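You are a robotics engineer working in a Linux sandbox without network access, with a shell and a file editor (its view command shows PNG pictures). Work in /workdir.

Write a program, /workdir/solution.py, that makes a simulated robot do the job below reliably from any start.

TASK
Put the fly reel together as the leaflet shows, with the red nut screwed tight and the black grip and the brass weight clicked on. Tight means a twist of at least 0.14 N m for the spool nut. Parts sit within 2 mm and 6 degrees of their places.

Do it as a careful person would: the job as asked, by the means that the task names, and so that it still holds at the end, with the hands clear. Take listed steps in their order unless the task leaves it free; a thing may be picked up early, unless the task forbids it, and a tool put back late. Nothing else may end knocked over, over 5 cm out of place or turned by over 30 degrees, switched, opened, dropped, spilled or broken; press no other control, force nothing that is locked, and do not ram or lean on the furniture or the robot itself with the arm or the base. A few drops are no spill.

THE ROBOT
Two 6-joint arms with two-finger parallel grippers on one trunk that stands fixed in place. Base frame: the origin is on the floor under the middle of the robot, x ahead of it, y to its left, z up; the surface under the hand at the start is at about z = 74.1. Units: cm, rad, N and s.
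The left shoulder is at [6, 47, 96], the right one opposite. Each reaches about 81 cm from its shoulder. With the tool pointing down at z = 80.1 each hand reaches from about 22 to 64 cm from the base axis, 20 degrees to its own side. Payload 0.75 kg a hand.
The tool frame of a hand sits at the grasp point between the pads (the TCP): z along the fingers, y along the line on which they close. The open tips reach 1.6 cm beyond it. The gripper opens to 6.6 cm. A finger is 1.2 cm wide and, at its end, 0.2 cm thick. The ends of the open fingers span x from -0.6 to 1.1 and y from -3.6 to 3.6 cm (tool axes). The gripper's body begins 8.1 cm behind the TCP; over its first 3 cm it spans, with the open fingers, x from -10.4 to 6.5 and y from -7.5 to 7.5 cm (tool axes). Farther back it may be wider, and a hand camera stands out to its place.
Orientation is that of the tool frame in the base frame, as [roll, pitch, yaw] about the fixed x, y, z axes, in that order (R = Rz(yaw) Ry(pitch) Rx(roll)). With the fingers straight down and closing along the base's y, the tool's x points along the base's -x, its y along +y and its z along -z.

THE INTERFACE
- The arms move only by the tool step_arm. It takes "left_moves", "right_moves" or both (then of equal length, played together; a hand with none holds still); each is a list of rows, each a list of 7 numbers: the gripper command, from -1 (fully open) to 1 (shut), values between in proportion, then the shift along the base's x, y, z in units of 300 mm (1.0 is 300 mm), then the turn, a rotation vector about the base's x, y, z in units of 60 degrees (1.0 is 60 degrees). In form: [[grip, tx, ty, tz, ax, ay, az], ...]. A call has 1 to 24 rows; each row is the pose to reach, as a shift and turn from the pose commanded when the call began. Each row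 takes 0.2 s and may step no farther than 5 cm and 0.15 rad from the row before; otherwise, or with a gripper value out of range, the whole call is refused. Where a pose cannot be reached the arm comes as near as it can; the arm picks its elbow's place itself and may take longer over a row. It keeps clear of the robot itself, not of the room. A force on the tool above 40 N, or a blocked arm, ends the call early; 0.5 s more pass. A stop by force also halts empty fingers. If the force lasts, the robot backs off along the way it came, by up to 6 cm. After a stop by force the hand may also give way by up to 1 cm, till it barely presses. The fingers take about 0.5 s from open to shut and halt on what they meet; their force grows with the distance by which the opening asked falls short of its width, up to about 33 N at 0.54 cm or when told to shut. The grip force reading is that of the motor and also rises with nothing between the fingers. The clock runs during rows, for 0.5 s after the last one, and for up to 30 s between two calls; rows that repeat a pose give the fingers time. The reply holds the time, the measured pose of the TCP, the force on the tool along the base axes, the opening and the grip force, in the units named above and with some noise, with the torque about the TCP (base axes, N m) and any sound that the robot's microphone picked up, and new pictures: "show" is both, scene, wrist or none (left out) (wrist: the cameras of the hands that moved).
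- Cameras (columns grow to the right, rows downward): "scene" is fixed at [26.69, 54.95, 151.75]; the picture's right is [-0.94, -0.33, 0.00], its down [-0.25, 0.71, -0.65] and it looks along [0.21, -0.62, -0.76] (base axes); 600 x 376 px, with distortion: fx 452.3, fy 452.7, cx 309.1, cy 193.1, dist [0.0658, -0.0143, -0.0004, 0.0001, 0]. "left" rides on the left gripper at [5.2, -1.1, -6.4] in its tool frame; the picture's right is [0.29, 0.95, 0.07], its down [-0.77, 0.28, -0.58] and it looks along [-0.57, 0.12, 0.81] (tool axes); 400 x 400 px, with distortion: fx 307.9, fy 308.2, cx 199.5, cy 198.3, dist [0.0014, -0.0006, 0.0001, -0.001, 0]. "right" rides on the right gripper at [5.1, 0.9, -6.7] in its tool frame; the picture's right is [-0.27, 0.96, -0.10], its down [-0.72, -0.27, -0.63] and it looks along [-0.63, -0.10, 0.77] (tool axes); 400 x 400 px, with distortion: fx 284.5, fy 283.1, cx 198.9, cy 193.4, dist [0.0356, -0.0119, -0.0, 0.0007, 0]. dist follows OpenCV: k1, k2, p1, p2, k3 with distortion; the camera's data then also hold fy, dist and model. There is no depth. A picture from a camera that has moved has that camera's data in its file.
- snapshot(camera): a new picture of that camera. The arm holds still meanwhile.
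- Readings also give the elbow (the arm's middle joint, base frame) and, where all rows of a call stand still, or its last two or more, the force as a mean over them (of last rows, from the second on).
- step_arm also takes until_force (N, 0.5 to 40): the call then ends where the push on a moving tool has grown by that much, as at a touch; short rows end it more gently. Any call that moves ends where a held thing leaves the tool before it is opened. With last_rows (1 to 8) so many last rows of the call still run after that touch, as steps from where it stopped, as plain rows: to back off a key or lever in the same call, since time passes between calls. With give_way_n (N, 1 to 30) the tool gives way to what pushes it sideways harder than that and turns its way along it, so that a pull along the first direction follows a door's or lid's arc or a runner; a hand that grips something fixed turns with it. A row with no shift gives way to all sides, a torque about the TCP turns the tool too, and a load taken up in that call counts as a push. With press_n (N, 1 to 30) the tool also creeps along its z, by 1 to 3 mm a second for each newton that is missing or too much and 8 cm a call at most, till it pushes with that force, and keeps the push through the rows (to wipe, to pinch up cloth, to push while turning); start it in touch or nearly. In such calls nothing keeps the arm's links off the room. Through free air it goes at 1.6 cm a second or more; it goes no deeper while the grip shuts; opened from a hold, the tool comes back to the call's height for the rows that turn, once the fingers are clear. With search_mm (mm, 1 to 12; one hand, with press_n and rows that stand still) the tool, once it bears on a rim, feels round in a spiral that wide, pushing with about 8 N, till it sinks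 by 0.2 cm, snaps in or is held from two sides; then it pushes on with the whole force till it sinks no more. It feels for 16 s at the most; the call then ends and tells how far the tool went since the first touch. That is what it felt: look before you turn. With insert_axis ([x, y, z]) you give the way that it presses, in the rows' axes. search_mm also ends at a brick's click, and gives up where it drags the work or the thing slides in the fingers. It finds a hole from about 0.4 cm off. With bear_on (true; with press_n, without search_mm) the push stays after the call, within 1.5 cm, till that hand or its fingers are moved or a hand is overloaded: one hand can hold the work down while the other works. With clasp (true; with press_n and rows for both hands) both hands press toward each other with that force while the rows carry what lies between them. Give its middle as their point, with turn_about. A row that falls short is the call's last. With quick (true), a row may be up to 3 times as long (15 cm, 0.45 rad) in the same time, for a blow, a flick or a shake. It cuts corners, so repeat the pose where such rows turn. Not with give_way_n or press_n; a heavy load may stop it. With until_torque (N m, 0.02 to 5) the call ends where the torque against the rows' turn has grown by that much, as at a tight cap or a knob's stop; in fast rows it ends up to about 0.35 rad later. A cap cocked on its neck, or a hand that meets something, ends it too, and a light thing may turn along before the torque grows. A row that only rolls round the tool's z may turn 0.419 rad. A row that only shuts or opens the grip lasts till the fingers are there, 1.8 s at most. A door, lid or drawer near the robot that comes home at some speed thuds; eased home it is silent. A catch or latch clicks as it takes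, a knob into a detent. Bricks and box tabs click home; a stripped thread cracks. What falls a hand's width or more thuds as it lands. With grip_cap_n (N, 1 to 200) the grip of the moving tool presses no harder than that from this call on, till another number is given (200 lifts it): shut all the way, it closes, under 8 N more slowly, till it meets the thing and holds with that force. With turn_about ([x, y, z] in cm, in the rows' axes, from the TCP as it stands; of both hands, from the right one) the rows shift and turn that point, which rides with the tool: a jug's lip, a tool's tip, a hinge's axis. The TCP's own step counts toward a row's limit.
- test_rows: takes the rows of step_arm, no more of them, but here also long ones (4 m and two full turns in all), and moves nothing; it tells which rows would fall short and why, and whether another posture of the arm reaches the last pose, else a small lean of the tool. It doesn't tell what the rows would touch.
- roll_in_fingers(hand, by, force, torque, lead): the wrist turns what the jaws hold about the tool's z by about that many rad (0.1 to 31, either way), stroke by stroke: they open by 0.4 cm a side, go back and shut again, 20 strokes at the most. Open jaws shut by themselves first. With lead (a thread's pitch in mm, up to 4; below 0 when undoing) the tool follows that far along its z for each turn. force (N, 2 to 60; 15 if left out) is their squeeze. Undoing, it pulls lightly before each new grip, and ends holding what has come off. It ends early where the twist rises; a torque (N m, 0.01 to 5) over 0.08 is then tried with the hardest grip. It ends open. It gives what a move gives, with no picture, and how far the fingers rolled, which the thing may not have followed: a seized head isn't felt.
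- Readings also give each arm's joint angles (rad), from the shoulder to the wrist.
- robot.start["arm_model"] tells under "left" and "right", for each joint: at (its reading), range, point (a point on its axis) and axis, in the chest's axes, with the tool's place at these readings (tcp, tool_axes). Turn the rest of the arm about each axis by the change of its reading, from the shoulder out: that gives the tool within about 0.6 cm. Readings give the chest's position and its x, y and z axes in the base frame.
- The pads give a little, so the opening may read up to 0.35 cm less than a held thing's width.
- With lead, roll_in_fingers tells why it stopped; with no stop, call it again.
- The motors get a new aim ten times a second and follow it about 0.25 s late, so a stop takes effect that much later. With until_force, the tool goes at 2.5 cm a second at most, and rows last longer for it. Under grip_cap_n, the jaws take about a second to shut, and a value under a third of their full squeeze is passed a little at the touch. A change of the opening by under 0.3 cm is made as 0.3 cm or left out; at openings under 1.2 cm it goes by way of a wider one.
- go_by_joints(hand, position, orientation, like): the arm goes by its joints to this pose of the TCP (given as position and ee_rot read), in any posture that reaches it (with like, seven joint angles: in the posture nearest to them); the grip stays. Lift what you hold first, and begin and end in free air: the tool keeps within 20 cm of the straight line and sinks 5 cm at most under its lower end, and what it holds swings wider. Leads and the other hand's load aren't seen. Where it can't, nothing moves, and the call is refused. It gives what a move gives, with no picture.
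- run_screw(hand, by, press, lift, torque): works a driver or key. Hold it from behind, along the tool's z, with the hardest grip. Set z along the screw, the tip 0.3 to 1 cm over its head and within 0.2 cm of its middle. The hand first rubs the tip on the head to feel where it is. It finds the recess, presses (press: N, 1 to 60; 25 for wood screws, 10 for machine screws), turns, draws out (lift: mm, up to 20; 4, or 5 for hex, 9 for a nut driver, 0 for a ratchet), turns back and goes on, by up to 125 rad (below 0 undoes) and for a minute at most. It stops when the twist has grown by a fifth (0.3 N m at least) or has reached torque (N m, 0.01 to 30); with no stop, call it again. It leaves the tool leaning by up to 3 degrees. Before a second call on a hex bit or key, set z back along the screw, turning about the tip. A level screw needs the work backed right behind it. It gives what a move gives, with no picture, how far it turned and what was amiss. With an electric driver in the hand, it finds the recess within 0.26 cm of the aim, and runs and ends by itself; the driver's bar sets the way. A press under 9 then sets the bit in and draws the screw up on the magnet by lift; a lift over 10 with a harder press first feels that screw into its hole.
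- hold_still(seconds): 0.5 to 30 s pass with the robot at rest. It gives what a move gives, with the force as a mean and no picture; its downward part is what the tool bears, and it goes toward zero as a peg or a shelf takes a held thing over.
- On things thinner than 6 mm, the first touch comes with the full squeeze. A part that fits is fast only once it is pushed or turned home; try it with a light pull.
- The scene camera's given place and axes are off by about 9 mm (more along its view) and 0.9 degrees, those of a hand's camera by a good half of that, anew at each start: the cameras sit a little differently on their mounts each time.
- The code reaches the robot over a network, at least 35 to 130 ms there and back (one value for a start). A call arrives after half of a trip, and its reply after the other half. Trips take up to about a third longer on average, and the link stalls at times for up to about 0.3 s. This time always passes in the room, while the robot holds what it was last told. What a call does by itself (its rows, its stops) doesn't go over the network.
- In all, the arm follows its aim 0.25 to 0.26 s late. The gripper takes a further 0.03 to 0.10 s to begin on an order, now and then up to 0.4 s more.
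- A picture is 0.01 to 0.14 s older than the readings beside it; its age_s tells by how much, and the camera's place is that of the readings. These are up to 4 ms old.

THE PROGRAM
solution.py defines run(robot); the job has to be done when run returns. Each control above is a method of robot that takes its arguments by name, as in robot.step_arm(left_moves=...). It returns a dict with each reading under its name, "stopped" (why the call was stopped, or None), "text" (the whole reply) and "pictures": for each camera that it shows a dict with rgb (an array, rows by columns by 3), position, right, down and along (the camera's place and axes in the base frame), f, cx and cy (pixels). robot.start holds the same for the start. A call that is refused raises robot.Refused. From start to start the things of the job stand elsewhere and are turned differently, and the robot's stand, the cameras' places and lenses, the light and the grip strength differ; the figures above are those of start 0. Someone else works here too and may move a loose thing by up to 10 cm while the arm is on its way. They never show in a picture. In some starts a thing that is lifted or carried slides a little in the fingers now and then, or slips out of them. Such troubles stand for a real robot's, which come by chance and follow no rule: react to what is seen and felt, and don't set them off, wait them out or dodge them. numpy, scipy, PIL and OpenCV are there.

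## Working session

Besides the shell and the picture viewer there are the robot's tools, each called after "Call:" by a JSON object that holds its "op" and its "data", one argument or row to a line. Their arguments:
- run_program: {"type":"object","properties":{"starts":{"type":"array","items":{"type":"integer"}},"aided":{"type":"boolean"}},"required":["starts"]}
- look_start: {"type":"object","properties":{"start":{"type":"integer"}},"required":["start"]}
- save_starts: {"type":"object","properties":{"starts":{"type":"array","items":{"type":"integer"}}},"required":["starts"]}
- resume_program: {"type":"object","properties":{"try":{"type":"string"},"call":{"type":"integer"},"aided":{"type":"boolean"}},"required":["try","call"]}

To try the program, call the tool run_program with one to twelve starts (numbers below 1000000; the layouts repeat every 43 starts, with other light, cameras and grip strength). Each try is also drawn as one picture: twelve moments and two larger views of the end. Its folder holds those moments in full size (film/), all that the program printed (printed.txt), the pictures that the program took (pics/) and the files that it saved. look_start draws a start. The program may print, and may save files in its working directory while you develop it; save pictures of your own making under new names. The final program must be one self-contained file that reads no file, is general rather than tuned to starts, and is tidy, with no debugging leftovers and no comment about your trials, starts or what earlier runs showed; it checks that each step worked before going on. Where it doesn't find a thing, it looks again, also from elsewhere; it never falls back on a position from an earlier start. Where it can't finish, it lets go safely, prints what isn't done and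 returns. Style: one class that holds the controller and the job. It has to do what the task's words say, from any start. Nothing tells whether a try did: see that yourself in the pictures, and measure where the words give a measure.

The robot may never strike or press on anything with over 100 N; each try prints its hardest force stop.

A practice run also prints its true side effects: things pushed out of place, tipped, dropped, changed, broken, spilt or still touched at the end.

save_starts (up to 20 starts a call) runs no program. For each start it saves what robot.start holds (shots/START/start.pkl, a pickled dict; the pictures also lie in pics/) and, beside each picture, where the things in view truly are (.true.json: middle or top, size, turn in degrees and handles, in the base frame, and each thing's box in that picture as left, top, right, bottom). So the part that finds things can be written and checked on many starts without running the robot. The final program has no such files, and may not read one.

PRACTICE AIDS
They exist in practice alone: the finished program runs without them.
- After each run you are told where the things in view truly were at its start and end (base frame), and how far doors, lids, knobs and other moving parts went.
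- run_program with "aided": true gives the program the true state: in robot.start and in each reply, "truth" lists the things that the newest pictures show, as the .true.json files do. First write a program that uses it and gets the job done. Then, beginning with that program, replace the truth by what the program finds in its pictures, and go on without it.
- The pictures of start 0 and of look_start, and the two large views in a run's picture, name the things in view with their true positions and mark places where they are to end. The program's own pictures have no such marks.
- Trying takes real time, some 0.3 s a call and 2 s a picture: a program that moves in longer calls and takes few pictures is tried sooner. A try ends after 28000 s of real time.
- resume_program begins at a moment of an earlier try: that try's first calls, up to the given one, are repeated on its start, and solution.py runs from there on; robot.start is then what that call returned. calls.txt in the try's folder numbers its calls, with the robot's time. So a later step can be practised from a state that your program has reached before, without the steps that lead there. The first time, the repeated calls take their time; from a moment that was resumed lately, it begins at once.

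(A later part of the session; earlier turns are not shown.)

```bash
cd /workdir && cat src/00_head.py src/05_shapes.py src/10_geometry.py
```

```text
"""Puts a fly reel together with two arms, guided by the cameras on their hands (cm, rad, N)."""

import itertools

import cv2
import numpy as np
from numpy.linalg import inv, norm
from scipy.optimize import least_squares
from scipy.spatial.transform import Rotation

HANDS = ("left", "right")
DROOP = np.array([0, -1.4, 6.3, 0, 0, 0]) / 1000            # steady lag of each joint
FRICTION = np.array([2.8, 7.5, 8, 3.6, 4.5, 3.4]) / 1000    # lag against the way it last moved
STIFFNESS = np.array([43, 265, 227, 10.4, 37, 10.4]) * 100  # N cm per rad
WIDE = 6.6    # full opening of the jaws
SLOPE = 0.47  # lean of the leaflet
TIPS = 1.67   # the fingertips along the tool's z
SEEN = 0.36   # the least agreement of an outline with a picture that counts as seeing a thing
TIGHT = 0.215  # N m read at the wrist: the twist asked for, and the wrist's own friction on top
HOME = 0.3    # how far above its seat a part that is home may seem to be
TRUNK_FRONT, TRUNK_TOP = 16.5, 84.5
ERROR_SIZES = np.r_[0.022, 0.014, 0.016, 0.045, 0.025, 0.04,  # joint zeros; then sag, base tilt, camera shift and turn
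                    [0.007] * 6, [0.01] * 2, [0.04] * 3, [0.008] * 3]


# ---------------------------------------------------------------- the things, each from its foot

def lathed(*profile, bore, marks=(), through=True, **more):
    """A round part from its (radius, height) profile and the circles that show on its ends."""
    (foot, _), (head, height) = profile[0], profile[-1]
    rings = [(0, 0, radius, 0) for radius in (foot, bore, *marks)]
    rings += [(0, 0, radius, height) for radius in ((head, bore, *marks) if through else (head,))]
    solid = [(0, 0, 0, min(low[0], high[0]), low[1], high[1]) for low, high in zip(profile, profile[1:])]
    return dict(rings=rings, flanks=[(0, 0, *profile)], solid=solid, radius=max(profile)[0], height=height,
                bore=bore, through=through, **more)


def discs(circle, radius, z, hours):
    return [(circle * np.cos(hour * np.pi / 6), circle * np.sin(hour * np.pi / 6), radius, z) for hour in hours]


def rectangle(x, y, z):
    corners = [(x[0], y[0], z), (x[1], y[0], z), (x[1], y[1], z), (x[0], y[1], z)]
    return list(zip(corners, corners[1:] + corners[:1]))


# Edges: rings (x, y, radius, z), flanks (x, y, profile) and lines. Bodies: solid tubes
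# (x, y, inner radius, outer radius, foot, top) and boxes (corner, corner). The fingers take
# a part at the height `hold`, where they read `width`.
SHAPES = {
    "frame": dict(
        rings=discs(3.7, 0.585, 0.4, range(12)) + [(0, 0, 5.3, 2), (0, 0, 5.08, 2), (0, 0, 5.3, 0.2)],
        flanks=[(0, 0, (0.39, 1), (0.39, 4.85)), (0, 0, (0.27, 5.1), (0.27, 5.7))],
        lines=rectangle((-3.15, 3.15), (6.56, 6.79), 1.79) + rectangle((-0.85, 0.85), (5.3, 6.5), 1.62)[1::2],
        solid=[(0, 0, 5.08, 5.3, 0.2, 2), (0, 0, 0, 5.3, 0.2, 0.4), (0, 0, 0, 0.385, 0, 5), (0, 0, 0, 0.265, 5, 5.8)],
        boxes=[((-3.15, 5.3, 0), (3.15, 6.8, 1.8))], radius=5.3, height=5.8, hold=3.9, width=0.72),
    "spool": dict(
        rings=discs(3.1, 0.53, 2.4, (1, 2, 3, 4, 5, 7, 8, 9, 10, 11)) + [
            (0, 0, 4.7, 2.4), (0, 0, 4.7, 0.1), (0, 0, 1.6, 3.55), (0, 0, 0.5, 3.55),
            (3.6, 0, 0.72, 2.4), (-3.6, 0, 0.73, 2.4)],
        flanks=[(3.6, 0, (0.29, 2.4), (0.29, 4.2)), (-3.6, 0, (0.24, 2.4), (0.24, 3.15)),
                (0, 0, (1.6, 2.4), (1.6, 3.55))],
        solid=[(0, 0, 0, 4.7, 2.15, 2.4), (0, 0, 0, 4.7, 0.1, 0.35), (0, 0, 0, 4.1, 0.1, 2.4),
               (0, 0, 0, 1.6, 2.4, 3.55), (3.6, 0, 0, 0.29, 2.4, 4.3), (-3.6, 0, 0, 0.24, 2.4, 3.2)],
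        radius=4.7, height=4.2, hold=3.0, width=2.98),
    "washer": lathed((2.3, 0), (2.3, 0.4), bore=0.42, hold=0.15, width=4.35),
    "gear": lathed((1.82, 0), (1.82, 0.5), bore=0.5, hold=0.18, width=3.5, toothed=True),
    "nut": lathed((1.31, 0), (1.31, 1.23), (1.06, 1.38), bore=0.3, through=False, hold=0.85, width=2.55),
    "bearing": lathed((0.895, 0), (0.895, 1.2), bore=0.5, marks=(0.6, 0.74), hold=0.65, width=1.63),
    "weight": lathed((0.68, 0), (0.66, 1.2), bore=0.34, through=False, hold=0.7, width=1.25),
    "grip": lathed((0.74, 0), (0.74, 1.86), (0.9, 2.31), (0.84, 2.65), bore=0.3, through=False, hold=1.95, width=1.62),
    "rest": dict(lines=rectangle((-9.5, 9.5), (-3, 3), 0.6), radius=3, height=1.5,
                 boxes=[((-9.5, -3, 0), (9.5, 3, 0.6)), ((-9.5, -0.9, 0), (9.5, 0.9, 1.5))]),
    "mat": dict(lines=rectangle((-13, 13), (-27, 27), 0), boxes=[((-99, -99, -9), (99, 99, 0))]),
    "trunk": dict(boxes=[((-30, -60, 0), (TRUNK_FRONT, 60, TRUNK_TOP))]),
}
TRUNK_GUARD = dict(boxes=[((-30, -60, 0), (17.9, 60, 85.3))])  # where the robot won't let its hands go

# The parts in the leaflet's order, each with its peg: what bears the peg, the peg's x there,
# the height of its tip, and that of the part's foot when it is home.
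PEGS = {"washer": ("frame", 0, 5.8, 0.4), "gear": ("frame", 0, 5.8, 0.8), "bearing": ("frame", 0, 5.8, 1.3),
        "spool": ("frame", 0, 5.8, 1.35), "nut": ("spool", 0, 4.5, 3.65), "grip": ("spool", 3.6, 4.3, 2.45),
        "weight": ("spool", -3.6, 3.2, 2.45)}
# How far above its home a part is when it has slid down its peg as far as the fingers take it without force.
SLID = {"washer": 0.25, "gear": 0.25, "bearing": 3.8, "spool": 0.15, "nut": 0.6, "grip": 0.4, "weight": 0.15}
CLICK_ON = ("grip", "weight")
PUSH_FITS = ("bearing", *CLICK_ON)
# The loose parts in the order in which they are sought, each with the height at which it shows from above.
TOPS = {"spool": 2.4, "gear": 0.5, "washer": 0.4, "nut": 1.38, "weight": 1.2, "bearing": 1.2, "grip": 1.0}

# Bounds on a part's colour, as log(red / green) and log(green / blue).
GREY, BRASS = ((-0.22, -0.25), (0.25, 0.3)), ((-0.1, 0.25), (0.5, 3))
TINTS = {"frame": ((-3, -0.1), (-0.15, 1)), "spool": ((-0.2, -0.2), (0.45, 0.5)), "washer": ((0, 0.1), (0.65, 1.2)),
         "gear": ((-0.1, -0.1), (0.5, 3)), "nut": ((0.55, -1), (4, 2)), "bearing": GREY, "weight": BRASS, "grip": GREY}

# The hand in the tool's axes; a finger's y counts outward from its pad.
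FINGER_EDGES = [((-0.09, 0.02, 1.67), (0.58, 0.02, 1.67)), ((-0.28, 0.04, 1.48), (-1.9, 0.5, -3)),
                ((0.8, 0.25, 1.56), (1.32, 1.38, -1))]
FINGER_FACETS = [((0.08, 0.26, -0.2), (-0.95, 0.54, -3)), ((0.13, 0.26, -0.2), (0.32, 0.61, -2)),
                 ((0.68, 0.39, 1), (1.18, 0.89, -2))]
FINGER_CORNERS = [(-0.3, -0.06, 1.76), (0.86, -0.06, 1.76), (0.86, 0.3, 1.76), (1.45, 1.5, -1), (1.45, -0.06, -1),
                  (-2.5, 0.4, -4.3), (2.7, 0, -4), (2.7, 2.8, -4), (-2, 2.8, -4)]
FINGER_BALLS = [(0, 0.1, 1.5, 0.2), (0.57, 0.1, 1.5, 0.2), (-0.15, 0.27, 0.9, 0.35), (0.6, 0.27, 0.9, 0.35),
                (-0.35, 0.45, 0, 0.52), (0.65, 0.45, 0, 0.52), (-0.55, 0.7, -1.2, 0.75), (0.7, 0.7, -1.2, 0.75),
                (-0.9, 1.1, -3, 1.15), (1.1, 1.1, -3, 1.15), (-1.2, 1.3, -5.3, 1.6), (1.9, 1.3, -5.3, 1.6)]
HAND_BALLS = [(0, -5.8, -9.3, 2.1), (0, 5.8, -9.3, 2.1), (0, -2, -11, 3.8), (0, 2, -11, 3.8), (0, 0, -16, 3.5),
              (0, 0, -21, 4.5), (-9.3, 0, -12.3, 3), (-5.5, 0, -12.5, 2.5)]


# ---------------------------------------------------------------- poses and arm kinematics

def spin(vector):
    return Rotation.from_rotvec(np.asarray(vector, float)).as_matrix()


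def spin_of(matrix):
    return Rotation.from_matrix(matrix).as_rotvec()


def about(axis, angle):
    """Rotation matrices about a coordinate axis, for one angle or an array of them."""
    angle = np.asarray(angle, float)
    i, j = (axis + 1) % 3, (axis + 2) % 3
    out = np.zeros(angle.shape + (3, 3))
    out[..., axis, axis] = 1
    out[..., i, i] = out[..., j, j] = np.cos(angle)
    out[..., j, i] = np.sin(angle)
    out[..., i, j] = -np.sin(angle)
    return out


def pose(turn, place=(0, 0, 0)):
    turn, place = np.asarray(turn, float), np.asarray(place, float)
    out = np.zeros(np.broadcast_shapes(turn.shape[:-2], place.shape[:-1]) + (4, 4))
    out[..., :3, :3], out[..., :3, 3], out[..., 3, 3] = turn, place, 1
    return out


def shift(x=0.0, y=0.0, z=0.0):
    return pose(np.eye(3), (x, y, z))


def nudge(six):
    return pose(cv2.Rodrigues(np.array(six[3:], float))[0], six[:3])


def carry(at, points):
    return np.asarray(points, float) @ np.swapaxes(at[..., :3, :3], -1, -2) + at[..., None, :3, 3]


def point(at, x=0.0, y=0.0, z=0.0):
    return (at @ np.array([x, y, z, 1.0]))[..., :3]


def wrap(angle):
    return (angle + np.pi) % (2 * np.pi) - np.pi


def heading(vector):
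    return np.arctan2(vector[..., 1], vector[..., 0])


def hand_turn(yaw, lean):
    """The tool's axes with level jaws; a positive lean puts the fingers ahead and the camera low."""
    return about(2, yaw) @ about(1, np.pi - np.asarray(lean, float))


def grid(*axes):
    return np.stack(np.meshgrid(*axes, indexing="ij"), -1).reshape(-1, len(axes)).astype(float)


def spread(reach, step):
    return np.linspace(-reach, reach, 2 * int(np.ceil(reach / step)) + 1)


def best_of(scored):
    return max(scored, key=lambda entry: entry[0], default=(-np.inf, None))


def middle(shape, place):
    return point(place, z=shape.get("height", 0) / 2)


def half_height(shape, upright):
    """How high a resting part's middle lies, given the vertical share of its axis."""
    return shape["height"] / 2 if abs(upright) > 0.7 else shape["width"] / 2


def underside(shape, place):
    return middle(shape, place) - (0, 0, half_height(shape, place[2, 2]))


def lying(place):
    return abs(place[2, 2]) < 0.7


def span(shape, grasp):
    """How wide the jaws stand on a part that has a pose in the tool's axes: across it, or from end to end."""
    return shape["height"] - 0.05 if abs(grasp[1, 2]) > 0.7 else shape["width"]


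def turned(place, turn, centre):
    """A pose after a rotation about a point in the room."""
    return pose(turn, centre) @ shift(*-centre) @ place


def aligned(place, axis, towards, centre):
    """A pose after the small rotation about a point that brings an axis into another direction."""
    return turned(place, spin(np.cross(axis, towards)), centre)


def beyond(value, limit):
    return np.maximum(value - limit, 0)


def read_arm(start, hand):
    """Shoulder and link sizes from the robot's own description of the arm."""
    model = start["arm_model"][hand]
    joints = np.array(model["point"])
    upper = joints[3] - joints[1]
    ahead = np.cross(model["axis"][1], (0, 0, 1))
    return {"shoulder": joints[1] + start["chest position"], "upper": norm(upper),
            "crook": np.arctan2(upper @ ahead, upper[2]) - model["at"][1],
            "fore": norm(joints[5] - joints[3]), "hand": norm(model["tcp"] - joints[5]),
            "range": np.array(model["range"])[[0, 1, 3, 4, 5, 6]]}


def tool_pose(arm, q):
    q = np.moveaxis(np.asarray(q, float), -1, 0)
    waist = about(2, q[0])
    fore = waist @ about(1, q[1] + q[2])
    tool = fore @ about(2, q[3]) @ about(1, q[4]) @ about(2, q[5])
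    upper = waist @ about(1, q[1] + arm["crook"])
    reach = arm["upper"] * upper[..., 2] + arm["fore"] * fore[..., 2] + arm["hand"] * tool[..., 2]
    return pose(tool, arm["shoulder"] + reach)


def joint_angles(arm, tool):
    """Joint angles for tool poses, with the elbow up and the wrist bent down; NaN beyond reach."""
    wrist = tool[..., :3, 3] - arm["hand"] * tool[..., :3, 2] - arm["shoulder"]
    upper, fore, stretch = arm["upper"], arm["fore"], norm(wrist, axis=-1)
    with np.errstate(invalid="ignore"):
        elbow = np.arccos((stretch ** 2 - upper ** 2 - fore ** 2) / (2 * upper * fore))
    rise = np.arctan2(fore * np.sin(elbow), upper + fore * np.cos(elbow))
    q = [heading(wrist), np.arccos(wrist[..., 2] / stretch) - rise - arm["crook"], elbow + arm["crook"]]
    rest = np.swapaxes(about(2, q[0]) @ about(1, q[1] + q[2]), -1, -2) @ tool[..., :3, :3]
    q += [heading(rest[..., 2]), np.arccos(np.clip(rest[..., 2, 2], -1, 1)),
          np.arctan2(rest[..., 2, 1], -rest[..., 2, 0])]
    return np.stack(q, -1)


def leeway(arm, q):
    """How far the joints are from their ends, from a stretched elbow and from a straight wrist."""
    low = np.maximum(arm["range"][:, 0], (-9, -9, arm["crook"] + 0.3, -9, 0.2, -9))
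    room = np.minimum(q - low, arm["range"][:, 1] - q) - (0.1, 0.03, 0, 0.1, 0, 0.08)
    return np.nan_to_num(room.min(-1), nan=-1.0)


def levers(arm, q):
    """The share of the hand's weight that each joint bears, on a scale of about one."""
    q = np.moveaxis(np.asarray(q, float), -1, 0)
    slope = q[1] + q[2]
    ahead = np.sin(slope) * np.cos(q[4]) + np.cos(slope) * np.cos(q[3]) * np.sin(q[4])
    elbow = arm["fore"] * np.sin(slope) + 0.5 * arm["hand"] * ahead
    shoulder = elbow + arm["upper"] * np.sin(q[1] + arm["crook"])
    roll = -np.sin(slope) * np.sin(q[3]) * np.sin(q[4])
    bend = np.cos(slope) * np.sin(q[4]) + np.sin(slope) * np.cos(q[3]) * np.cos(q[4])
    return np.stack([0 * roll, shoulder / 50, elbow / 30, roll, bend, 0 * roll], -1)


def misreading(arm, q, errors):
    """True minus read joint angles: zero errors, a give under the arm's weight and a tilt of its base."""
    tilt = nudge((*arm["shoulder"], *errors[12:14], 0)) @ shift(*-arm["shoulder"])
    return wrap(joint_angles(arm, tilt @ tool_pose(arm, q + errors[:6] + errors[6:12] * levers(arm, q))) - q)


def trailing(arm, q, way):
    """Read minus commanded joint angles after a move that ended in the given directions."""
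    load = levers(arm, q)[..., 1:2] * (0, 1, 0, 0, 0, 0)
    return DROOP + 0.0267 * load - way * (FRICTION + 0.0138 * load)


def yielding(arm, q):
    """How far each joint's aim has to lie beyond it for each newton that the tool pushes down."""
    sink = tool_pose(arm, q)[2, 3] - tool_pose(arm, q + 1e-4 * np.eye(6))[:, 2, 3]
    return sink / 1e-4 / STIFFNESS


def read_tool(reply, hand):
    return pose(Rotation.from_euler("xyz", reply[hand + "_ee_rot"]).as_matrix(), reply[hand + "_position"])


def between(start, end, count):
    """Evenly spaced poses after the start, up to and with the end."""
    share = np.arange(1, count + 1)[:, None] / count
    turn = spin(share * spin_of(end[:3, :3] @ start[:3, :3].T)) @ start[:3, :3]
    return pose(turn, start[:3, 3] + share * (end - start)[:3, 3])


def steps_for(start, end, stride, swing=0.11):
    return int(max(norm((end - start)[:3, 3]) / stride, norm(spin_of(end[:3, :3] @ start[:3, :3].T)) / swing)) + 1


def distance_to(shape, points):
    """Signed distance of points, given in a thing's own axes, from its body."""
    gaps = [np.maximum(low - points, points - high) for low, high in np.array(shape.get("boxes", ()))]
    for x, y, inner, outer, foot, top in shape.get("solid", ()):
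        polar = np.stack([norm(points[..., :2] - (x, y), axis=-1), points[..., 2]], -1)
        gaps.append(np.maximum((inner or -outer, foot) - polar, polar - (outer, top)))
    return np.min([norm(np.maximum(gap, 0), axis=-1) + np.minimum(gap.max(-1), 0) for gap in gaps], axis=0)


PINCH = shift(0.28, 0, 1.3)  # where the fingertips hold a part, in the tool's axes
PARKED = {"left": pose(hand_turn(0, 0), (38, 40, 102)), "right": pose(hand_turn(0, 0), (38, -40, 102))}
CELL = 0.125
AREA = np.dstack(np.meshgrid(np.arange(14, 74, CELL), np.arange(-54, 50, CELL)))
```

```bash
cd /workdir && cat src/20_vision.py
```

```text
# ---------------------------------------------------------------- outlines in pictures

def project(view, points):
    """Pixels of points given in the camera's axes."""
    depth = np.maximum(points[..., 2], 0.3)
    x, y = np.clip(points[..., 0] / depth, -1.3, 1.3), np.clip(points[..., 1] / depth, -1.3, 1.3)
    k1, k2, p1, p2, k3 = view["dist"]
    r = x * x + y * y
    gain = 1 + r * (k1 + r * (k2 + r * k3))
    return np.stack([view["f"] * (x * gain + 2 * p1 * x * y + p2 * (r + 2 * x * x)) + view["cx"],
                     view["fy"] * (y * gain + p1 * (r + 2 * y * y) + 2 * p2 * x * y) + view["cy"]], -1)


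def sight_lines(view, pixels):
    lens = np.array([[view["f"], 0, view["cx"]], [0, view["fy"], view["cy"]], [0, 0, 1.0]])
    flat = cv2.undistortPoints(np.asarray(pixels, float).reshape(-1, 1, 2), lens, np.array(view["dist"], float))
    return np.c_[flat[:, 0], np.ones(len(flat))]


def at_pixels(image, pixels):
    return image[tuple((pixels[..., 1 - i] + 0.5).astype(int).clip(0, image.shape[i] - 1) for i in (0, 1))]


def edge_field(image, blur, floor):
    """Edge direction as a doubled angle, with a strength that levels off at one and is low for soft shading."""
    fine, coarse = (cv2.GaussianBlur(image, (0, 0), size * blur) for size in (1, 2.5))
    slope, shading = (cv2.Sobel(smooth, -1, 1, 0) + 1j * cv2.Sobel(smooth, -1, 0, 1) for smooth in (fine, coarse))
    field = (slope ** 2).sum(2) + 1e-6
    sharp = ((slope - shading) * slope.conj()).real.sum(2).clip(0) / np.abs(field) ** 0.5 * 20 / (coarse.mean(2) + 60)
    return (field / np.abs(field) * sharp ** 2 / (sharp ** 2 + floor ** 2)).astype(np.complex64)


def prepared(rgb):
    """What the work on edges needs of a picture."""
    image = cv2.GaussianBlur(rgb.astype(np.float32), (0, 0), 0.6)
    grain = np.median(norm(np.diff(image, axis=0), axis=2)) + 0.1
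    return dict(image=image, field=edge_field(image, 1.2, 1.3), grain=grain)


def suited(views, shape, place):
    """For a toothed part, the views made so coarse that its rim shows as a smooth one."""
    def coarse(view):
        size = np.rint(np.multiply(view["clear"].shape[::-1], min(norm(point(view["camera"] - place)) / 34, 1)))
        scale, size = size[0] / view["clear"].shape[1], tuple(size.astype(int).tolist())
        rgb, clear = (cv2.resize(view[key].astype(np.float32), size, interpolation=cv2.INTER_AREA)
                      for key in ("rgb", "clear"))
        view = dict(view, **prepared(rgb), clear=clear > 0.99, f=view["f"] * scale, fy=view["fy"] * scale,
                    cx=(view["cx"] + 0.5) * scale - 0.5, cy=(view["cy"] + 0.5) * scale - 0.5)
        return dict(view, field=view["field"] * view["clear"])

    return [coarse(view) for view in views] if shape.get("toothed") else views


def blocked(points, eye, tubes):
    """Whether the line from each point to the eye passes through one of the tubes."""
    out = np.zeros(len(points), bool)
    way = eye - points
    climb = np.where(np.abs(way[:, 2]) < 1e-6, 1e-6, way[:, 2])
    for x, y, inner, outer, foot, top in tubes:
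        ends = np.sort([(foot + 0.02 - points[:, 2]) / climb, (top - 0.02 - points[:, 2]) / climb], axis=0)
        first, last = np.clip(ends, 0, 1)
        start = points[:, :2] - (x, y)
        closest = -(start * way[:, :2]).sum(1) / ((way[:, :2] ** 2).sum(1) + 1e-9)
        near, *far = (norm(start + way[:, :2] * t[:, None], axis=1)
                      for t in (np.clip(closest, first, last), first, last))
        out |= (last > first) & (near < outer - 0.01) & (np.maximum(*far) > inner + 0.01)
    return out


def outline(shape, eye, step):
    """Points and tangents of the edges that show from the eye, all in the part's own axes."""
    points, tangents, lines = [], [], list(shape.get("lines", ()))

    def ring(x, y, radius, z, slopes=None):
        axes = about(2, np.linspace(0, 2 * np.pi, max(10, int(2 * np.pi * radius / step)), endpoint=False))
        if slopes:
            ahead = axes[..., 0] @ (eye - (x, y, z)) - radius
            below, above = (rise * ahead - run * (eye[2] - z) for run, rise in slopes)
            axes = axes[below * above < 0]
        points.append((x, y, z) + radius * axes[..., 0])
        tangents.append(axes[..., 1])

    for x, y, radius, z in shape.get("rings", ()):
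        ring(x, y, radius, z)
    for x, y, *profile in shape.get("flanks", ()):
        away, slopes = eye[:2] - (x, y), np.diff(profile, axis=0).tolist()
        for i, (run, rise) in enumerate(slopes):
            radius, z = profile[i]
            if i:
                ring(x, y, radius, z, slopes[i - 1:i + 1])
            grazing = (radius + run / rise * (eye[2] - z)) / (norm(away) + 1e-6)
            for angle in heading(away) + np.arccos([grazing] * 2) * (-1, 1) if abs(grazing) < 1 else ():
                lines.append([(x + r * np.cos(angle), y + r * np.sin(angle), z) for r, z in profile[i:i + 2]])
    for start, end in np.array(lines, float):
        count = int(norm(np.cross(end - start, eye - start)) / norm(eye - start) / step) + 1
        points.append(start + np.outer(np.arange(count) + 0.5, end - start) / count)
        tangents.append(np.tile((end - start) / norm(end - start), (count, 1)))
    points, tangents = np.vstack(points), np.vstack(tangents)
    shown = ~blocked(points, eye, shape.get("solid", ()))
    return points[shown], tangents[shown]


def trace(view, shape, place, spacing=2.5):
    """The outline of a thing in a view: its points in the room, pixels, normals, and the share in sight."""
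    eye, seen = point(view["camera"]), inv(view["camera"]) @ place
    own, tangents = outline(shape, point(inv(seen)), spacing * norm(point(seen)) / view["f"])
    points, pixels = carry(place, own), project(view, carry(seen, own))
    along = project(view, carry(seen, own + 0.01 * tangents)) - pixels
    normals = along[:, ::-1] * (1, -1) / (norm(along, axis=1)[:, None] + 1e-9)
    clear = at_pixels(view["clear"], pixels)
    for other, spot in view["around"]:
        if other is not shape and clear.any() and norm(point(spot - place)) < 20:
            clear &= ~blocked(carry(inv(spot), points), point(inv(spot), *eye), other["solid"])
    return points[clear], pixels[clear], normals[clear], clear.sum() / max(len(clear), 1)


def agreement(view, pixels, normals):
    """How well the picture's edges run along an outline, from 0 for not at all to 1."""
    return (at_pixels(view["field"], pixels) @ (normals @ (1, -1j)) ** 2).real / (len(normals) + 2)


def nearest_edges(view, pixels, normals, reach):
    """For each pixel the best colour edge across it, and how distinct that is, from 0 to 1."""
    steps = np.arange(-reach - 3.5, reach + 3.51, 0.5)
    spots = (pixels[:, None] + normals[:, None] * steps[:, None]).astype(np.float32)
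    along = (normals[:, None, ::-1] * (1, -1)).astype(np.float32)
    colours = sum(cv2.remap(view["image"], spots + side * along, None, cv2.INTER_CUBIC,
                            borderMode=cv2.BORDER_REPLICATE) for side in (-1, 0, 1)) / 3
    shading = norm(colours[:, 12:] - colours[:, :-12], axis=2) / 7
    slope = beyond(norm(colours[:, 7:-5] - colours[:, 5:-7], axis=2), shading)
    before, peak, after = slope[:, :-2], slope[:, 1:-1], slope[:, 2:]
    distinct = (peak >= np.maximum(before, after)) * peak ** 2 / (peak ** 2 + (2.3 * view["grain"]) ** 2)
    merit = distinct * peak ** 0.4 / (1 + (steps[7:-7] / reach) ** 2)
    best = (np.arange(len(pixels)), merit.argmax(1))
    bend = np.minimum(before[best] - 2 * peak[best] + after[best], -1e-6)
    offset = steps[7:-7][best[1]] + 0.25 * (before[best] - after[best]) / bend
    return pixels + normals * offset[:, None], distinct[best]


def refine(shape, place, views, doubt, axes=np.eye(3), reaches=(5, 3, 2, 1.5)):
    """Fit a pose to the edges in the views; doubt is its spread along and about the given axes."""
    moved, prior = np.zeros(6), np.diag(1 / np.square(doubt))
    pivot = pose(axes, middle(shape, place))
    for reach in reaches:
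        matches, trust = [], []
        for view in views:
            points, pixels, normals, _ = trace(view, shape, pivot @ nudge(moved) @ inv(pivot) @ place)
            if len(points):
                edges, distinct = nearest_edges(view, pixels, normals, reach)
                matches.append((view, carry(inv(pivot @ nudge(moved)), points), edges, normals))
                trust += list(0.3 * distinct ** 2)
        for _ in range(4 if matches else 0):
            trials = pivot @ np.array([nudge(moved + step) for step in 1e-4 * np.eye(7, 6)])
            misses = np.hstack([((project(view, carry(inv(view["camera"]) @ trials, points)) - edges) * normals).sum(-1)
                                for view, points, edges, normals in matches])
            slopes = (misses[:6] - misses[6]) / 1e-4
            weighted = trust * slopes / (1 + (misses[6] / (0.35 * reach)) ** 2)
            moved -= np.linalg.solve(weighted @ slopes.T + prior, weighted @ misses[6] + prior @ moved)
    return pivot @ nudge(moved) @ inv(pivot) @ place


def slide(shape, place, views, offsets=np.zeros((1, 3))):
    """The best agreement of a thing's outline with the views over some shifts, and the pose that has it."""
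    total, shares = np.zeros(len(offsets)), 0.02
    for view in views:
        points, pixels, normals, share = trace(view, shape, place)
        few = slice(None, None, len(points) // max(160, 30000 // len(offsets)) + 1)
        moves = project(view, carry(inv(view["camera"]), points[few] + 0.01 * np.eye(3)[:, None])) - pixels[few]
        total += share * agreement(view, pixels[few] + np.tensordot(100 * offsets, moves, 1), normals[few])
        shares += share
    return total.max() / shares, shift(*offsets[total.argmax()]) @ place


def match(shape, place, views, reach, depth, tilt=0.02, turn=False):
    """Seek a thing up to `reach` aside and `depth` higher or lower, if asked in any turn; gives agreement and pose."""
    views = suited(views, shape, place)
    rays = [point(view["camera"]) - middle(shape, place) for view in views]
    step, ray = 0.006 * norm(rays, axis=1).min(), np.mean(rays, axis=0)
    offsets = grid(spread(reach, step), spread(reach, step), spread(depth, 0.4)) @ [(1, 0, 0), (0, 1, 0), ray / ray[2]]
    doubt = (0.5, 0.5, depth + 0.008, tilt, tilt, 0.2)
    twins = 2 if lying(place) else 12 if turn and "through" not in shape else 0
    yaws = np.arange(0, 2 * np.pi / twins, 0.131) if twins else [0]
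    rough = [slide(shape, start, views, offsets) for start in turned(place, about(2, yaws), middle(shape, place))]
    rough.sort(key=lambda fit: -fit[0])
    place = best_of(slide(shape, refine(shape, start, views, doubt), views) for _, start in rough[:2])[1]
    if lying(place):
        alike = [refine(shape, turned(place, about(2, np.pi), middle(shape, place)), views, doubt)]
    else:
        alike = [place @ pose(about(2, 2 * np.pi * i / twins)) for i in range(1, twins)]
    place = max([place, *alike], key=lambda twin: evidence(shape, twin, views))
    return slide(shape, refine(shape, place, views, doubt, reaches=(3, 2, 1.5)), views)


def evidence(shape, place, views):
    """How much more of a thing's outline the views show than chance would."""
    traces = [(view, *trace(view, shape, place)[1:]) for view in views]
    return sum(share * (agreement(view, pixels, normals) - 0.2) for view, pixels, normals, share in traces)


def colours_round(place, radius, views):
    """The logarithms of the colours that the views show along a circle."""
    circle = carry(place, about(2, np.arange(12) * np.pi / 6) @ (radius, 0, 0))
    pixels = [at_pixels(view["image"], project(view, carry(inv(view["camera"]), circle))) for view in views]
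    return np.log(np.vstack(pixels) + 8)


def tint(place, radius, views):
    """The colour along a circle, as log(red / green) and log(green / blue)."""
    return np.median(-np.diff(colours_round(place, radius, views), axis=1), axis=0)


def hollowness(shape, place, views):
    """How much darker the middle of a standing part's upper end is than the rest of it."""
    end = place @ shift(z=shape["height"] * (place[2, 2] > 0))
    rim, centre = (np.median(colours_round(end, radius, views)[:, 0]) for radius in (0.78 * shape["radius"], 0.12))
    return rim - centre


def off_colour(name, place, views):
    colour = tint(place @ shift(z=0.55 * SHAPES[name]["height"]), 0.5 * SHAPES[name]["radius"], views)
    return norm(colour - np.clip(colour, *TINTS[name]))


def print_marks(views):
    """Points in the room for small marks that two views both show."""
    finder, found, points = cv2.SIFT_create(500), [], [np.zeros((0, 3))]
    for view in views:
        marks, looks = finder.detectAndCompute(view["rgb"][..., 1].copy(), view["clear"].astype(np.uint8))
        if len(marks) > 5:
            rays = sight_lines(view, [mark.pt for mark in marks]) @ view["camera"][:3, :3].T
            found.append((point(view["camera"]), rays / norm(rays, axis=1)[:, None], looks))
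    for (eye, rays, looks), (other_eye, other_rays, other_looks) in itertools.combinations(found, 2):
        pairs = [(one.queryIdx, one.trainIdx) for one, two in cv2.BFMatcher().knnMatch(looks, other_looks, k=2)
                 if one.distance < 0.7 * two.distance]
        if pairs:
            ray, other = (side[list(index)] for side, index in zip((rays, other_rays), zip(*pairs)))
            across = np.cross(ray, other)
            sine = norm(across, axis=1) + 1e-9
            length = (np.cross(other_eye - eye, other) * across).sum(1) / sine ** 2
            good = (sine > 0.12) & (length > 5) & (np.abs(across @ (other_eye - eye)) < 0.4 * sine)
            points.append((eye + length[:, None] * ray)[good])
    return np.vstack(points)


def top_view(views, z):
    """Colours and edges of the level plane at a height, and where it shows, as maps of the cells of AREA."""
    def cast(view, cells):
        eye, local = point(view["camera"]), carry(inv(view["camera"]), np.insert(cells, 2, z, axis=2))
        pixels = project(view, local.astype(np.float32)).astype(np.float32)
        shown = at_pixels(view["clear"], pixels) & (local[..., 2] > 5)
        shown &= cells[..., 0] + (eye[0] - cells[..., 0]) * (TRUNK_TOP - z) / (eye[2] - z) > TRUNK_FRONT
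        return pixels, shown, ((eye[2] - z) / norm(local, axis=-1)) ** 4

    size = AREA.shape[:2]
    colours, total = np.full((*size, 3), 0.02, np.float32), np.full(size, 1e-4, np.float32)
    field = np.zeros(size, np.complex64)
    for view in views:
        extent = np.nonzero(cast(view, AREA[::8, ::8])[1])
        if len(extent[0]):
            part = tuple(slice(max(8 * cells.min() - 16, 0), 8 * cells.max() + 16) for cells in extent)
            pixels, shown, weight = cast(view, AREA[part])
            weight *= cv2.erode(shown.astype(np.float32), np.ones((7, 7)))
            image = cv2.remap(view["image"], pixels, None, cv2.INTER_LINEAR)
            colours[part] += weight[..., None] * image
            field[part] += weight * edge_field(image, 1.0, 1.8)
            total[part] += weight
    return colours / total[..., None], field / (total + 0.03), total > 0.01


def echo(field, points, tangents, blur):
    """For each cell of a map, how well its edges run along a flat outline that is set down there."""
    cells = np.rint(points[:, :2] / CELL).astype(int)
    size = np.abs(cells).max()
    stamp = np.zeros((2 * size + 1,) * 2, complex)
    np.add.at(stamp, tuple(cells.T[::-1] + size), -(tangents[:, 0] + 1j * tangents[:, 1]) ** 2 / len(cells))
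    total = sum(cv2.filter2D(part(field).astype(np.float32), -1, part(stamp).astype(np.float32),
                             borderType=cv2.BORDER_CONSTANT) for part in (np.real, np.imag))
    return cv2.GaussianBlur(total, (0, 0), blur / CELL)


def peaks(scores, count):
    """The highest local maxima of a map, as (score, x and y)."""
    tops = scores >= cv2.dilate(scores, np.ones((17, 17)))
    best = np.argsort(-scores[tops])[:count]
    return list(zip(scores[tops][best], AREA[tops][best]))


def greenest(views, z):
    """Where the green frame stands on a level, by its colour alone."""
    red, green, blue = np.moveaxis(top_view(views, z + 0.8)[0], -1, 0)
    share = np.clip((green - np.maximum(red, (red + blue) / 2)) / (green + 10) - 0.15, 0, 0.15) * (blue > 0.8 * red)
    return shift(*peaks(cv2.GaussianBlur(share, (0, 0), 3 / CELL), 1)[0][1], z)


def likeness(name, colours, field, shown):
    """For each cell of a top view, how much it looks like the middle of a part."""
    radius, circle = SHAPES[name]["radius"], about(2, np.arange(100) * np.pi / 50)
    colour = -np.diff(np.log(cv2.GaussianBlur(colours, (0, 0), 0.35 * radius / CELL) + 8), axis=2)
    scores = echo(field, radius * circle[..., 0], circle[..., 1], 0.12)
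    if name == "grip":
        dark = cv2.morphologyEx(np.log(colours.mean(2) + 8), cv2.MORPH_BLACKHAT, np.ones((25, 25)))
        dark = cv2.morphologyEx(dark.clip(0, 1), cv2.MORPH_TOPHAT, np.ones((25, 25)))
        dark *= cv2.erode(shown.astype(np.uint8), np.ones((9, 9)), borderValue=0)
        scores = 0.5 * scores + cv2.GaussianBlur(dark, (0, 0), 0.5 / CELL)
    return scores - norm(colour - np.clip(colour, *TINTS[name]), axis=2)


def pins_told_apart(place, views):
    """The spool's pose with the yellower pin, the brass one, on its -x side."""
    return max(place, place @ pose(about(2, np.pi)), key=lambda twin: tint(twin @ shift(-3.6, 0, 2.4), 0.5, views)[1])
```

```bash
cd /workdir && cat dev/i1.py dev/g.py dev/sub.py mk.sh mkfinal.sh dev/log.py
```

```text
from g import *
import re
M={}
for f in sorted(glob.glob('/workdir/runs/0[23]*/debug.txt')):
    R=f.split('/')[-2]
    if R<'027':continue
    new=False
    for l in open(f):
        if ' grasp ' in l:new=True
        m=re.match(r'(\d+) inspect (\w+) \[(.*?)\].*TRUE \w+ \[(.*?)\] tilt (\d+)/(\d+)',l)
        if m and new and norm(np.array(m[4].split(),float))<2:
            new=False;t=int(m[6]);t=min(t,180-t) if int(m[5])<45 else t
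            M.setdefault(m[2],[]).append((abs(int(m[5])-t),max(map(float,m[3].split())),R,int(m[1]),int(m[5])))
for k,v in M.items():
    v.sort();print(k,len(v),np.bincount([x[0] for x in v]),'scores',np.percentile([x[1] for x in v],[0,5,25,50]),[x for x in v if x[0]>4])
L=log('035_start446');S=states('035_start446');ims=[]
for n in 491,495,549:
    n=max(k for k in S if k<=n);j=at(L,S,n);V=[j.view(s) for s in shots_before(j,L,n,1)]
    ims+=draw(V,SHAPES['grip'],j.places['grip'] if 'grip' in j.places else j.tool('left')@j.held['left'][1],3,140)
save('s.png',mont(ims,3))
import glob,pickle,sys,time
exec(compile(''.join(open(f).read() for f in sorted(glob.glob('/workdir/src/*.py'))),'/workdir/solution.py','exec'))
np.set_printoptions(precision=2,suppress=True,linewidth=200)
from mont import *
def log(name):
    f=open(sorted(glob.glob(f'/workdir/runs/{name}/log.pkl'))[-1],'rb');L=[]
    while 1:
        try:L.append(pickle.load(f))
        except Exception:return L
NM={'reel frame':'frame','cork washer':'washer','click gear':'gear','ball bearing':'bearing','line spool':'spool','spool nut':'nut','crank grip':'grip','counterweight':'weight','washer rest':'rest','rubber work mat':'mat','fly reel leaflet':'leaflet'}
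def truth(L):
    T={}
    for c in L:
        if isinstance(c[2],dict):
            for t in c[2].get('truth') or []:T[NM.get(t['name'],t['name'])]=t
    return T
def pics(L): return [(i,c[2]) for i,c in enumerate(L) if i and isinstance(c[2],dict) and c[2].get('pictures')]
QUIET=[0]
KEPT=[0]
def DEBUG(*a,keep=None,check=None,state=None):
    if keep is not None:KEPT[0]=keep
    elif not QUIET[0]:print('  ',*[('%.2f'%x if isinstance(x,(float,np.floating)) else x) for x in a])
class Fake:
    def __init__(s,L):s.start=L[0][2]
def job(name):
    L=log(name);j=ReelJob(Fake(L));S=[]
    for i,o in pics(L):
        j.reply=o;s=j.shot(list(o['pictures'])[0]);s['i']=i;s['truth']={NM.get(t['name']):t for t in o.get('truth') or []};S.append(s)
    return j,S,L
def draw(V,sh,T,k=3,r=100):
    ims=[]
    for s in V:
        uv=trace(s,sh,T,2)[1]
        if not len(uv):continue
        u=np.round((uv.min(0)+uv.max(0))/2)-.5;im=cv2.resize(np.clip(cv2.getRectSubPix(s['rgb'],(r,r),tuple(u))*1.2,0,255).astype(np.uint8),None,fx=k,fy=k,interpolation=cv2.INTER_CUBIC)
        for p in (uv-u+r/2)*k-.5:cv2.circle(im,tuple(np.round(p).astype(int)),int(k>2),(0,255,255),-1)
        ims.append(lab(im[::-1,::-1],s.get('i','')))
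    return ims
STARTS=['018_start22','018_start38']+['019_start%d'%s for s in(0,5,7,10,14,17,18,23,28,30,32,36)]
def pick(all=None):
    a=sys.argv[1:];all=all or STARTS
    if a in(['A'],['B']):QUIET[0]=1;return all[a==['B']::2]
    QUIET[0]=not a
    return a or all
def checks(name):
    f=open(f'/workdir/runs/{name}/checks.pkl','rb');L=[]
    while 1:
        try:L.append(pickle.load(f)[1])
        except Exception:return L
def restored(name,n=0):
    L=log(name);j=ReelJob(Fake(L));fs=sorted(glob.glob(f'/workdir/runs/{name}/state_*.pkl'),key=lambda f:int(f.split('_')[-1][:-4]))
    f=([f for f in fs if int(f.split('_')[-1][:-4])<=n] or fs[:1])[-1];j.__dict__.update(pickle.load(open(f,'rb')));return j,L
def shots_before(j,L,n,k):
    S=[]
    for i,o in [p for p in pics(L) if p[0]<=n][-k:]:
        j.reply=o;S.append(dict(j.shot(list(o['pictures'])[0]),i=i,truth={NM.get(t['name']):t for t in o.get('truth') or []}))
    return S
def states(name):
    f=open(f'/workdir/runs/{name}/states.pkl','rb');S={}
    while 1:
        try:n,d=pickle.load(f);S[n]=d
        except Exception:return S
def at(L,S,n):
    import copy
    j=ReelJob(Fake(L));j.__dict__.update(copy.deepcopy(S[n]));j.shapes={**j.shapes,**SHAPES};j.reply=L[n][2];return j
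def true_err(L,n,name,P):
    for m in range(n,max(n-4,0),-1):
        for t in (L[m][2].get('truth') if isinstance(L[m][2],dict) else None) or []:
            if NM.get(t['name'])==name:return point(P,0,.75*(name=='frame'),SHAPES[name]['height']/2)-t['centre'],t
    return None,None
RUNS=['024_start0','024_start5']+['025_start%d'%s for s in (7,10,14,17,22,28)]
import glob
def sub(a,b,n=1):
    hit=[f for f in sorted(glob.glob('/workdir/src/*.py')) if a in open(f).read()]
    assert hit and (n==0 or sum(open(f).read().count(a) for f in hit)==n),(hit,a)
    for f in hit:
        s=open(f).read();open(f,'w').write(s.replace(a,b))
def redef(name,text):
    """replace the def (method or function) called name"""
    import re
    for f in sorted(glob.glob('/workdir/src/*.py')):
        s=open(f).read();m=re.search(r'^( *)def %s\('%name,s,re.M)
        if m:
            e=re.compile(r'\n\n+(?= {0,%d}\S)|\n*\Z'%len(m[1])).search(s,m.end())
            open(f,'w').write(s[:m.start()]+text.strip('\n')+s[e.start():]);return
    raise KeyError(name)
cat src/*.py "$@" dev/log.py > solution.py; python -c "import solution"
cat src/*.py | grep -v '^ *DEBUG(' > solution.py; python -c "import solution"; awk 'length>120{print FILENAME": "FNR": "length}' solution.py; grep -n DEBUG solution.py


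# ---- DEV ONLY
import pickle, time, traceback
np.set_printoptions(precision=2, suppress=True, linewidth=200)
import builtins
def print(*a):
    with open('debug.txt','a') as f: builtins.print(*a,file=f)
    if str(a[0]).startswith(('Not done','The reel','cpu')): builtins.print(*a)
class Tap:
    def __init__(s, robot):
        s.r = robot; s.Refused = robot.Refused; s.start = robot.start; s.f = open('log.pkl', 'wb'); s.g = open('checks.pkl', 'wb'); s.n = 0; s.T = {}; s.h = open('states.pkl', 'wb'); s.job = None
        s.keep('start', {}, robot.start)
    def keep(s, name, k, o):
        if isinstance(o, dict):
            for t in o.get('truth') or []: s.T[t['name']] = dict(t, n=s.n)
            o = {a: b for a, b in o.items() if a not in ('left', 'right', 'scene')}
        st = [f.name for f in traceback.extract_stack()[:-2] if f.filename.endswith('solution.py')]
        pickle.dump((name, k, o, st), s.f); s.f.flush()
    def __getattr__(s, name):
        def call(**k):
            s.n += 1
            try: o = getattr(s.r, name)(**k)
            except s.Refused as e:
                print('REFUSED', s.n, name, e); s.keep(name, k, str(e)); raise
            s.keep(name, k, o)
            if o.get('pictures') and s.job: pickle.dump((s.n, {a: b for a, b in s.job.__dict__.items() if a not in ('robot', 'reply', 'sightings')}), s.h); s.h.flush()
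            x = [l for l in o['text'].split('\n') if not l.startswith(('left_', 'right_', 'chest', 'time_s', 'left joints', 'right joints', 'stops so far'))]
            if x and name != 'test_rows': print('   #', s.n, x)
            return o
        return call
NM={'frame':'reel frame','washer':'cork washer','gear':'click gear','bearing':'ball bearing','spool':'line spool','nut':'spool nut','grip':'crank grip','weight':'counterweight'}
TAP=[None]
def DEBUG(*a, keep=None, check=None, state=None):
    tap=TAP[0]
    if keep is not None: return
    a=list(a)
    if state is not None:
        d={k:v for k,v in state.__dict__.items() if k not in('robot','reply','sightings')}
        pickle.dump(d,open('state_%d.pkl'%tap.n,'wb')); a+=['t',state.reply.get('time_s'),'cpu',time.process_time()]
    if check is not None and check[1] is not None:
        n,P=check;t=tap.T.get(NM[n]);c=point(P,0,.75*(n=='frame'),SHAPES[n]['height']/2)
        pickle.dump(('check',dict(n=tap.n,what=a[:1],name=n,place=P),None,[]),tap.g);tap.g.flush()
        if t: a+=['| TRUE'+'?'*(tap.n-t['n']>3),n,c-t['centre'],'tilt %.0f/%d'%(np.degrees(np.arccos(np.clip(P[2,2],-1,1))),t['tilt'])]+['dyaw %.0f'%np.degrees(wrap(heading(P[:,0])-np.radians(t['yaw'])))]*(n in('frame','spool'))
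        else: a+=['| at',n,c,'tilt %.0f'%np.degrees(np.arccos(np.clip(P[2,2],-1,1)))]
    print(tap.n,*[('%.2f'%x if isinstance(x,(float,np.floating)) else np.array(x) if isinstance(x,list) and x and not isinstance(x[0],list) else x) for x in a])
GO = [ReelJob.run]
def run(robot):
    t = time.process_time(); tap = TAP[0] = Tap(robot); tap.job = ReelJob(tap); GO[0](tap.job); print('cpu %.0f calls %d' % (time.process_time() - t, tap.n))
```

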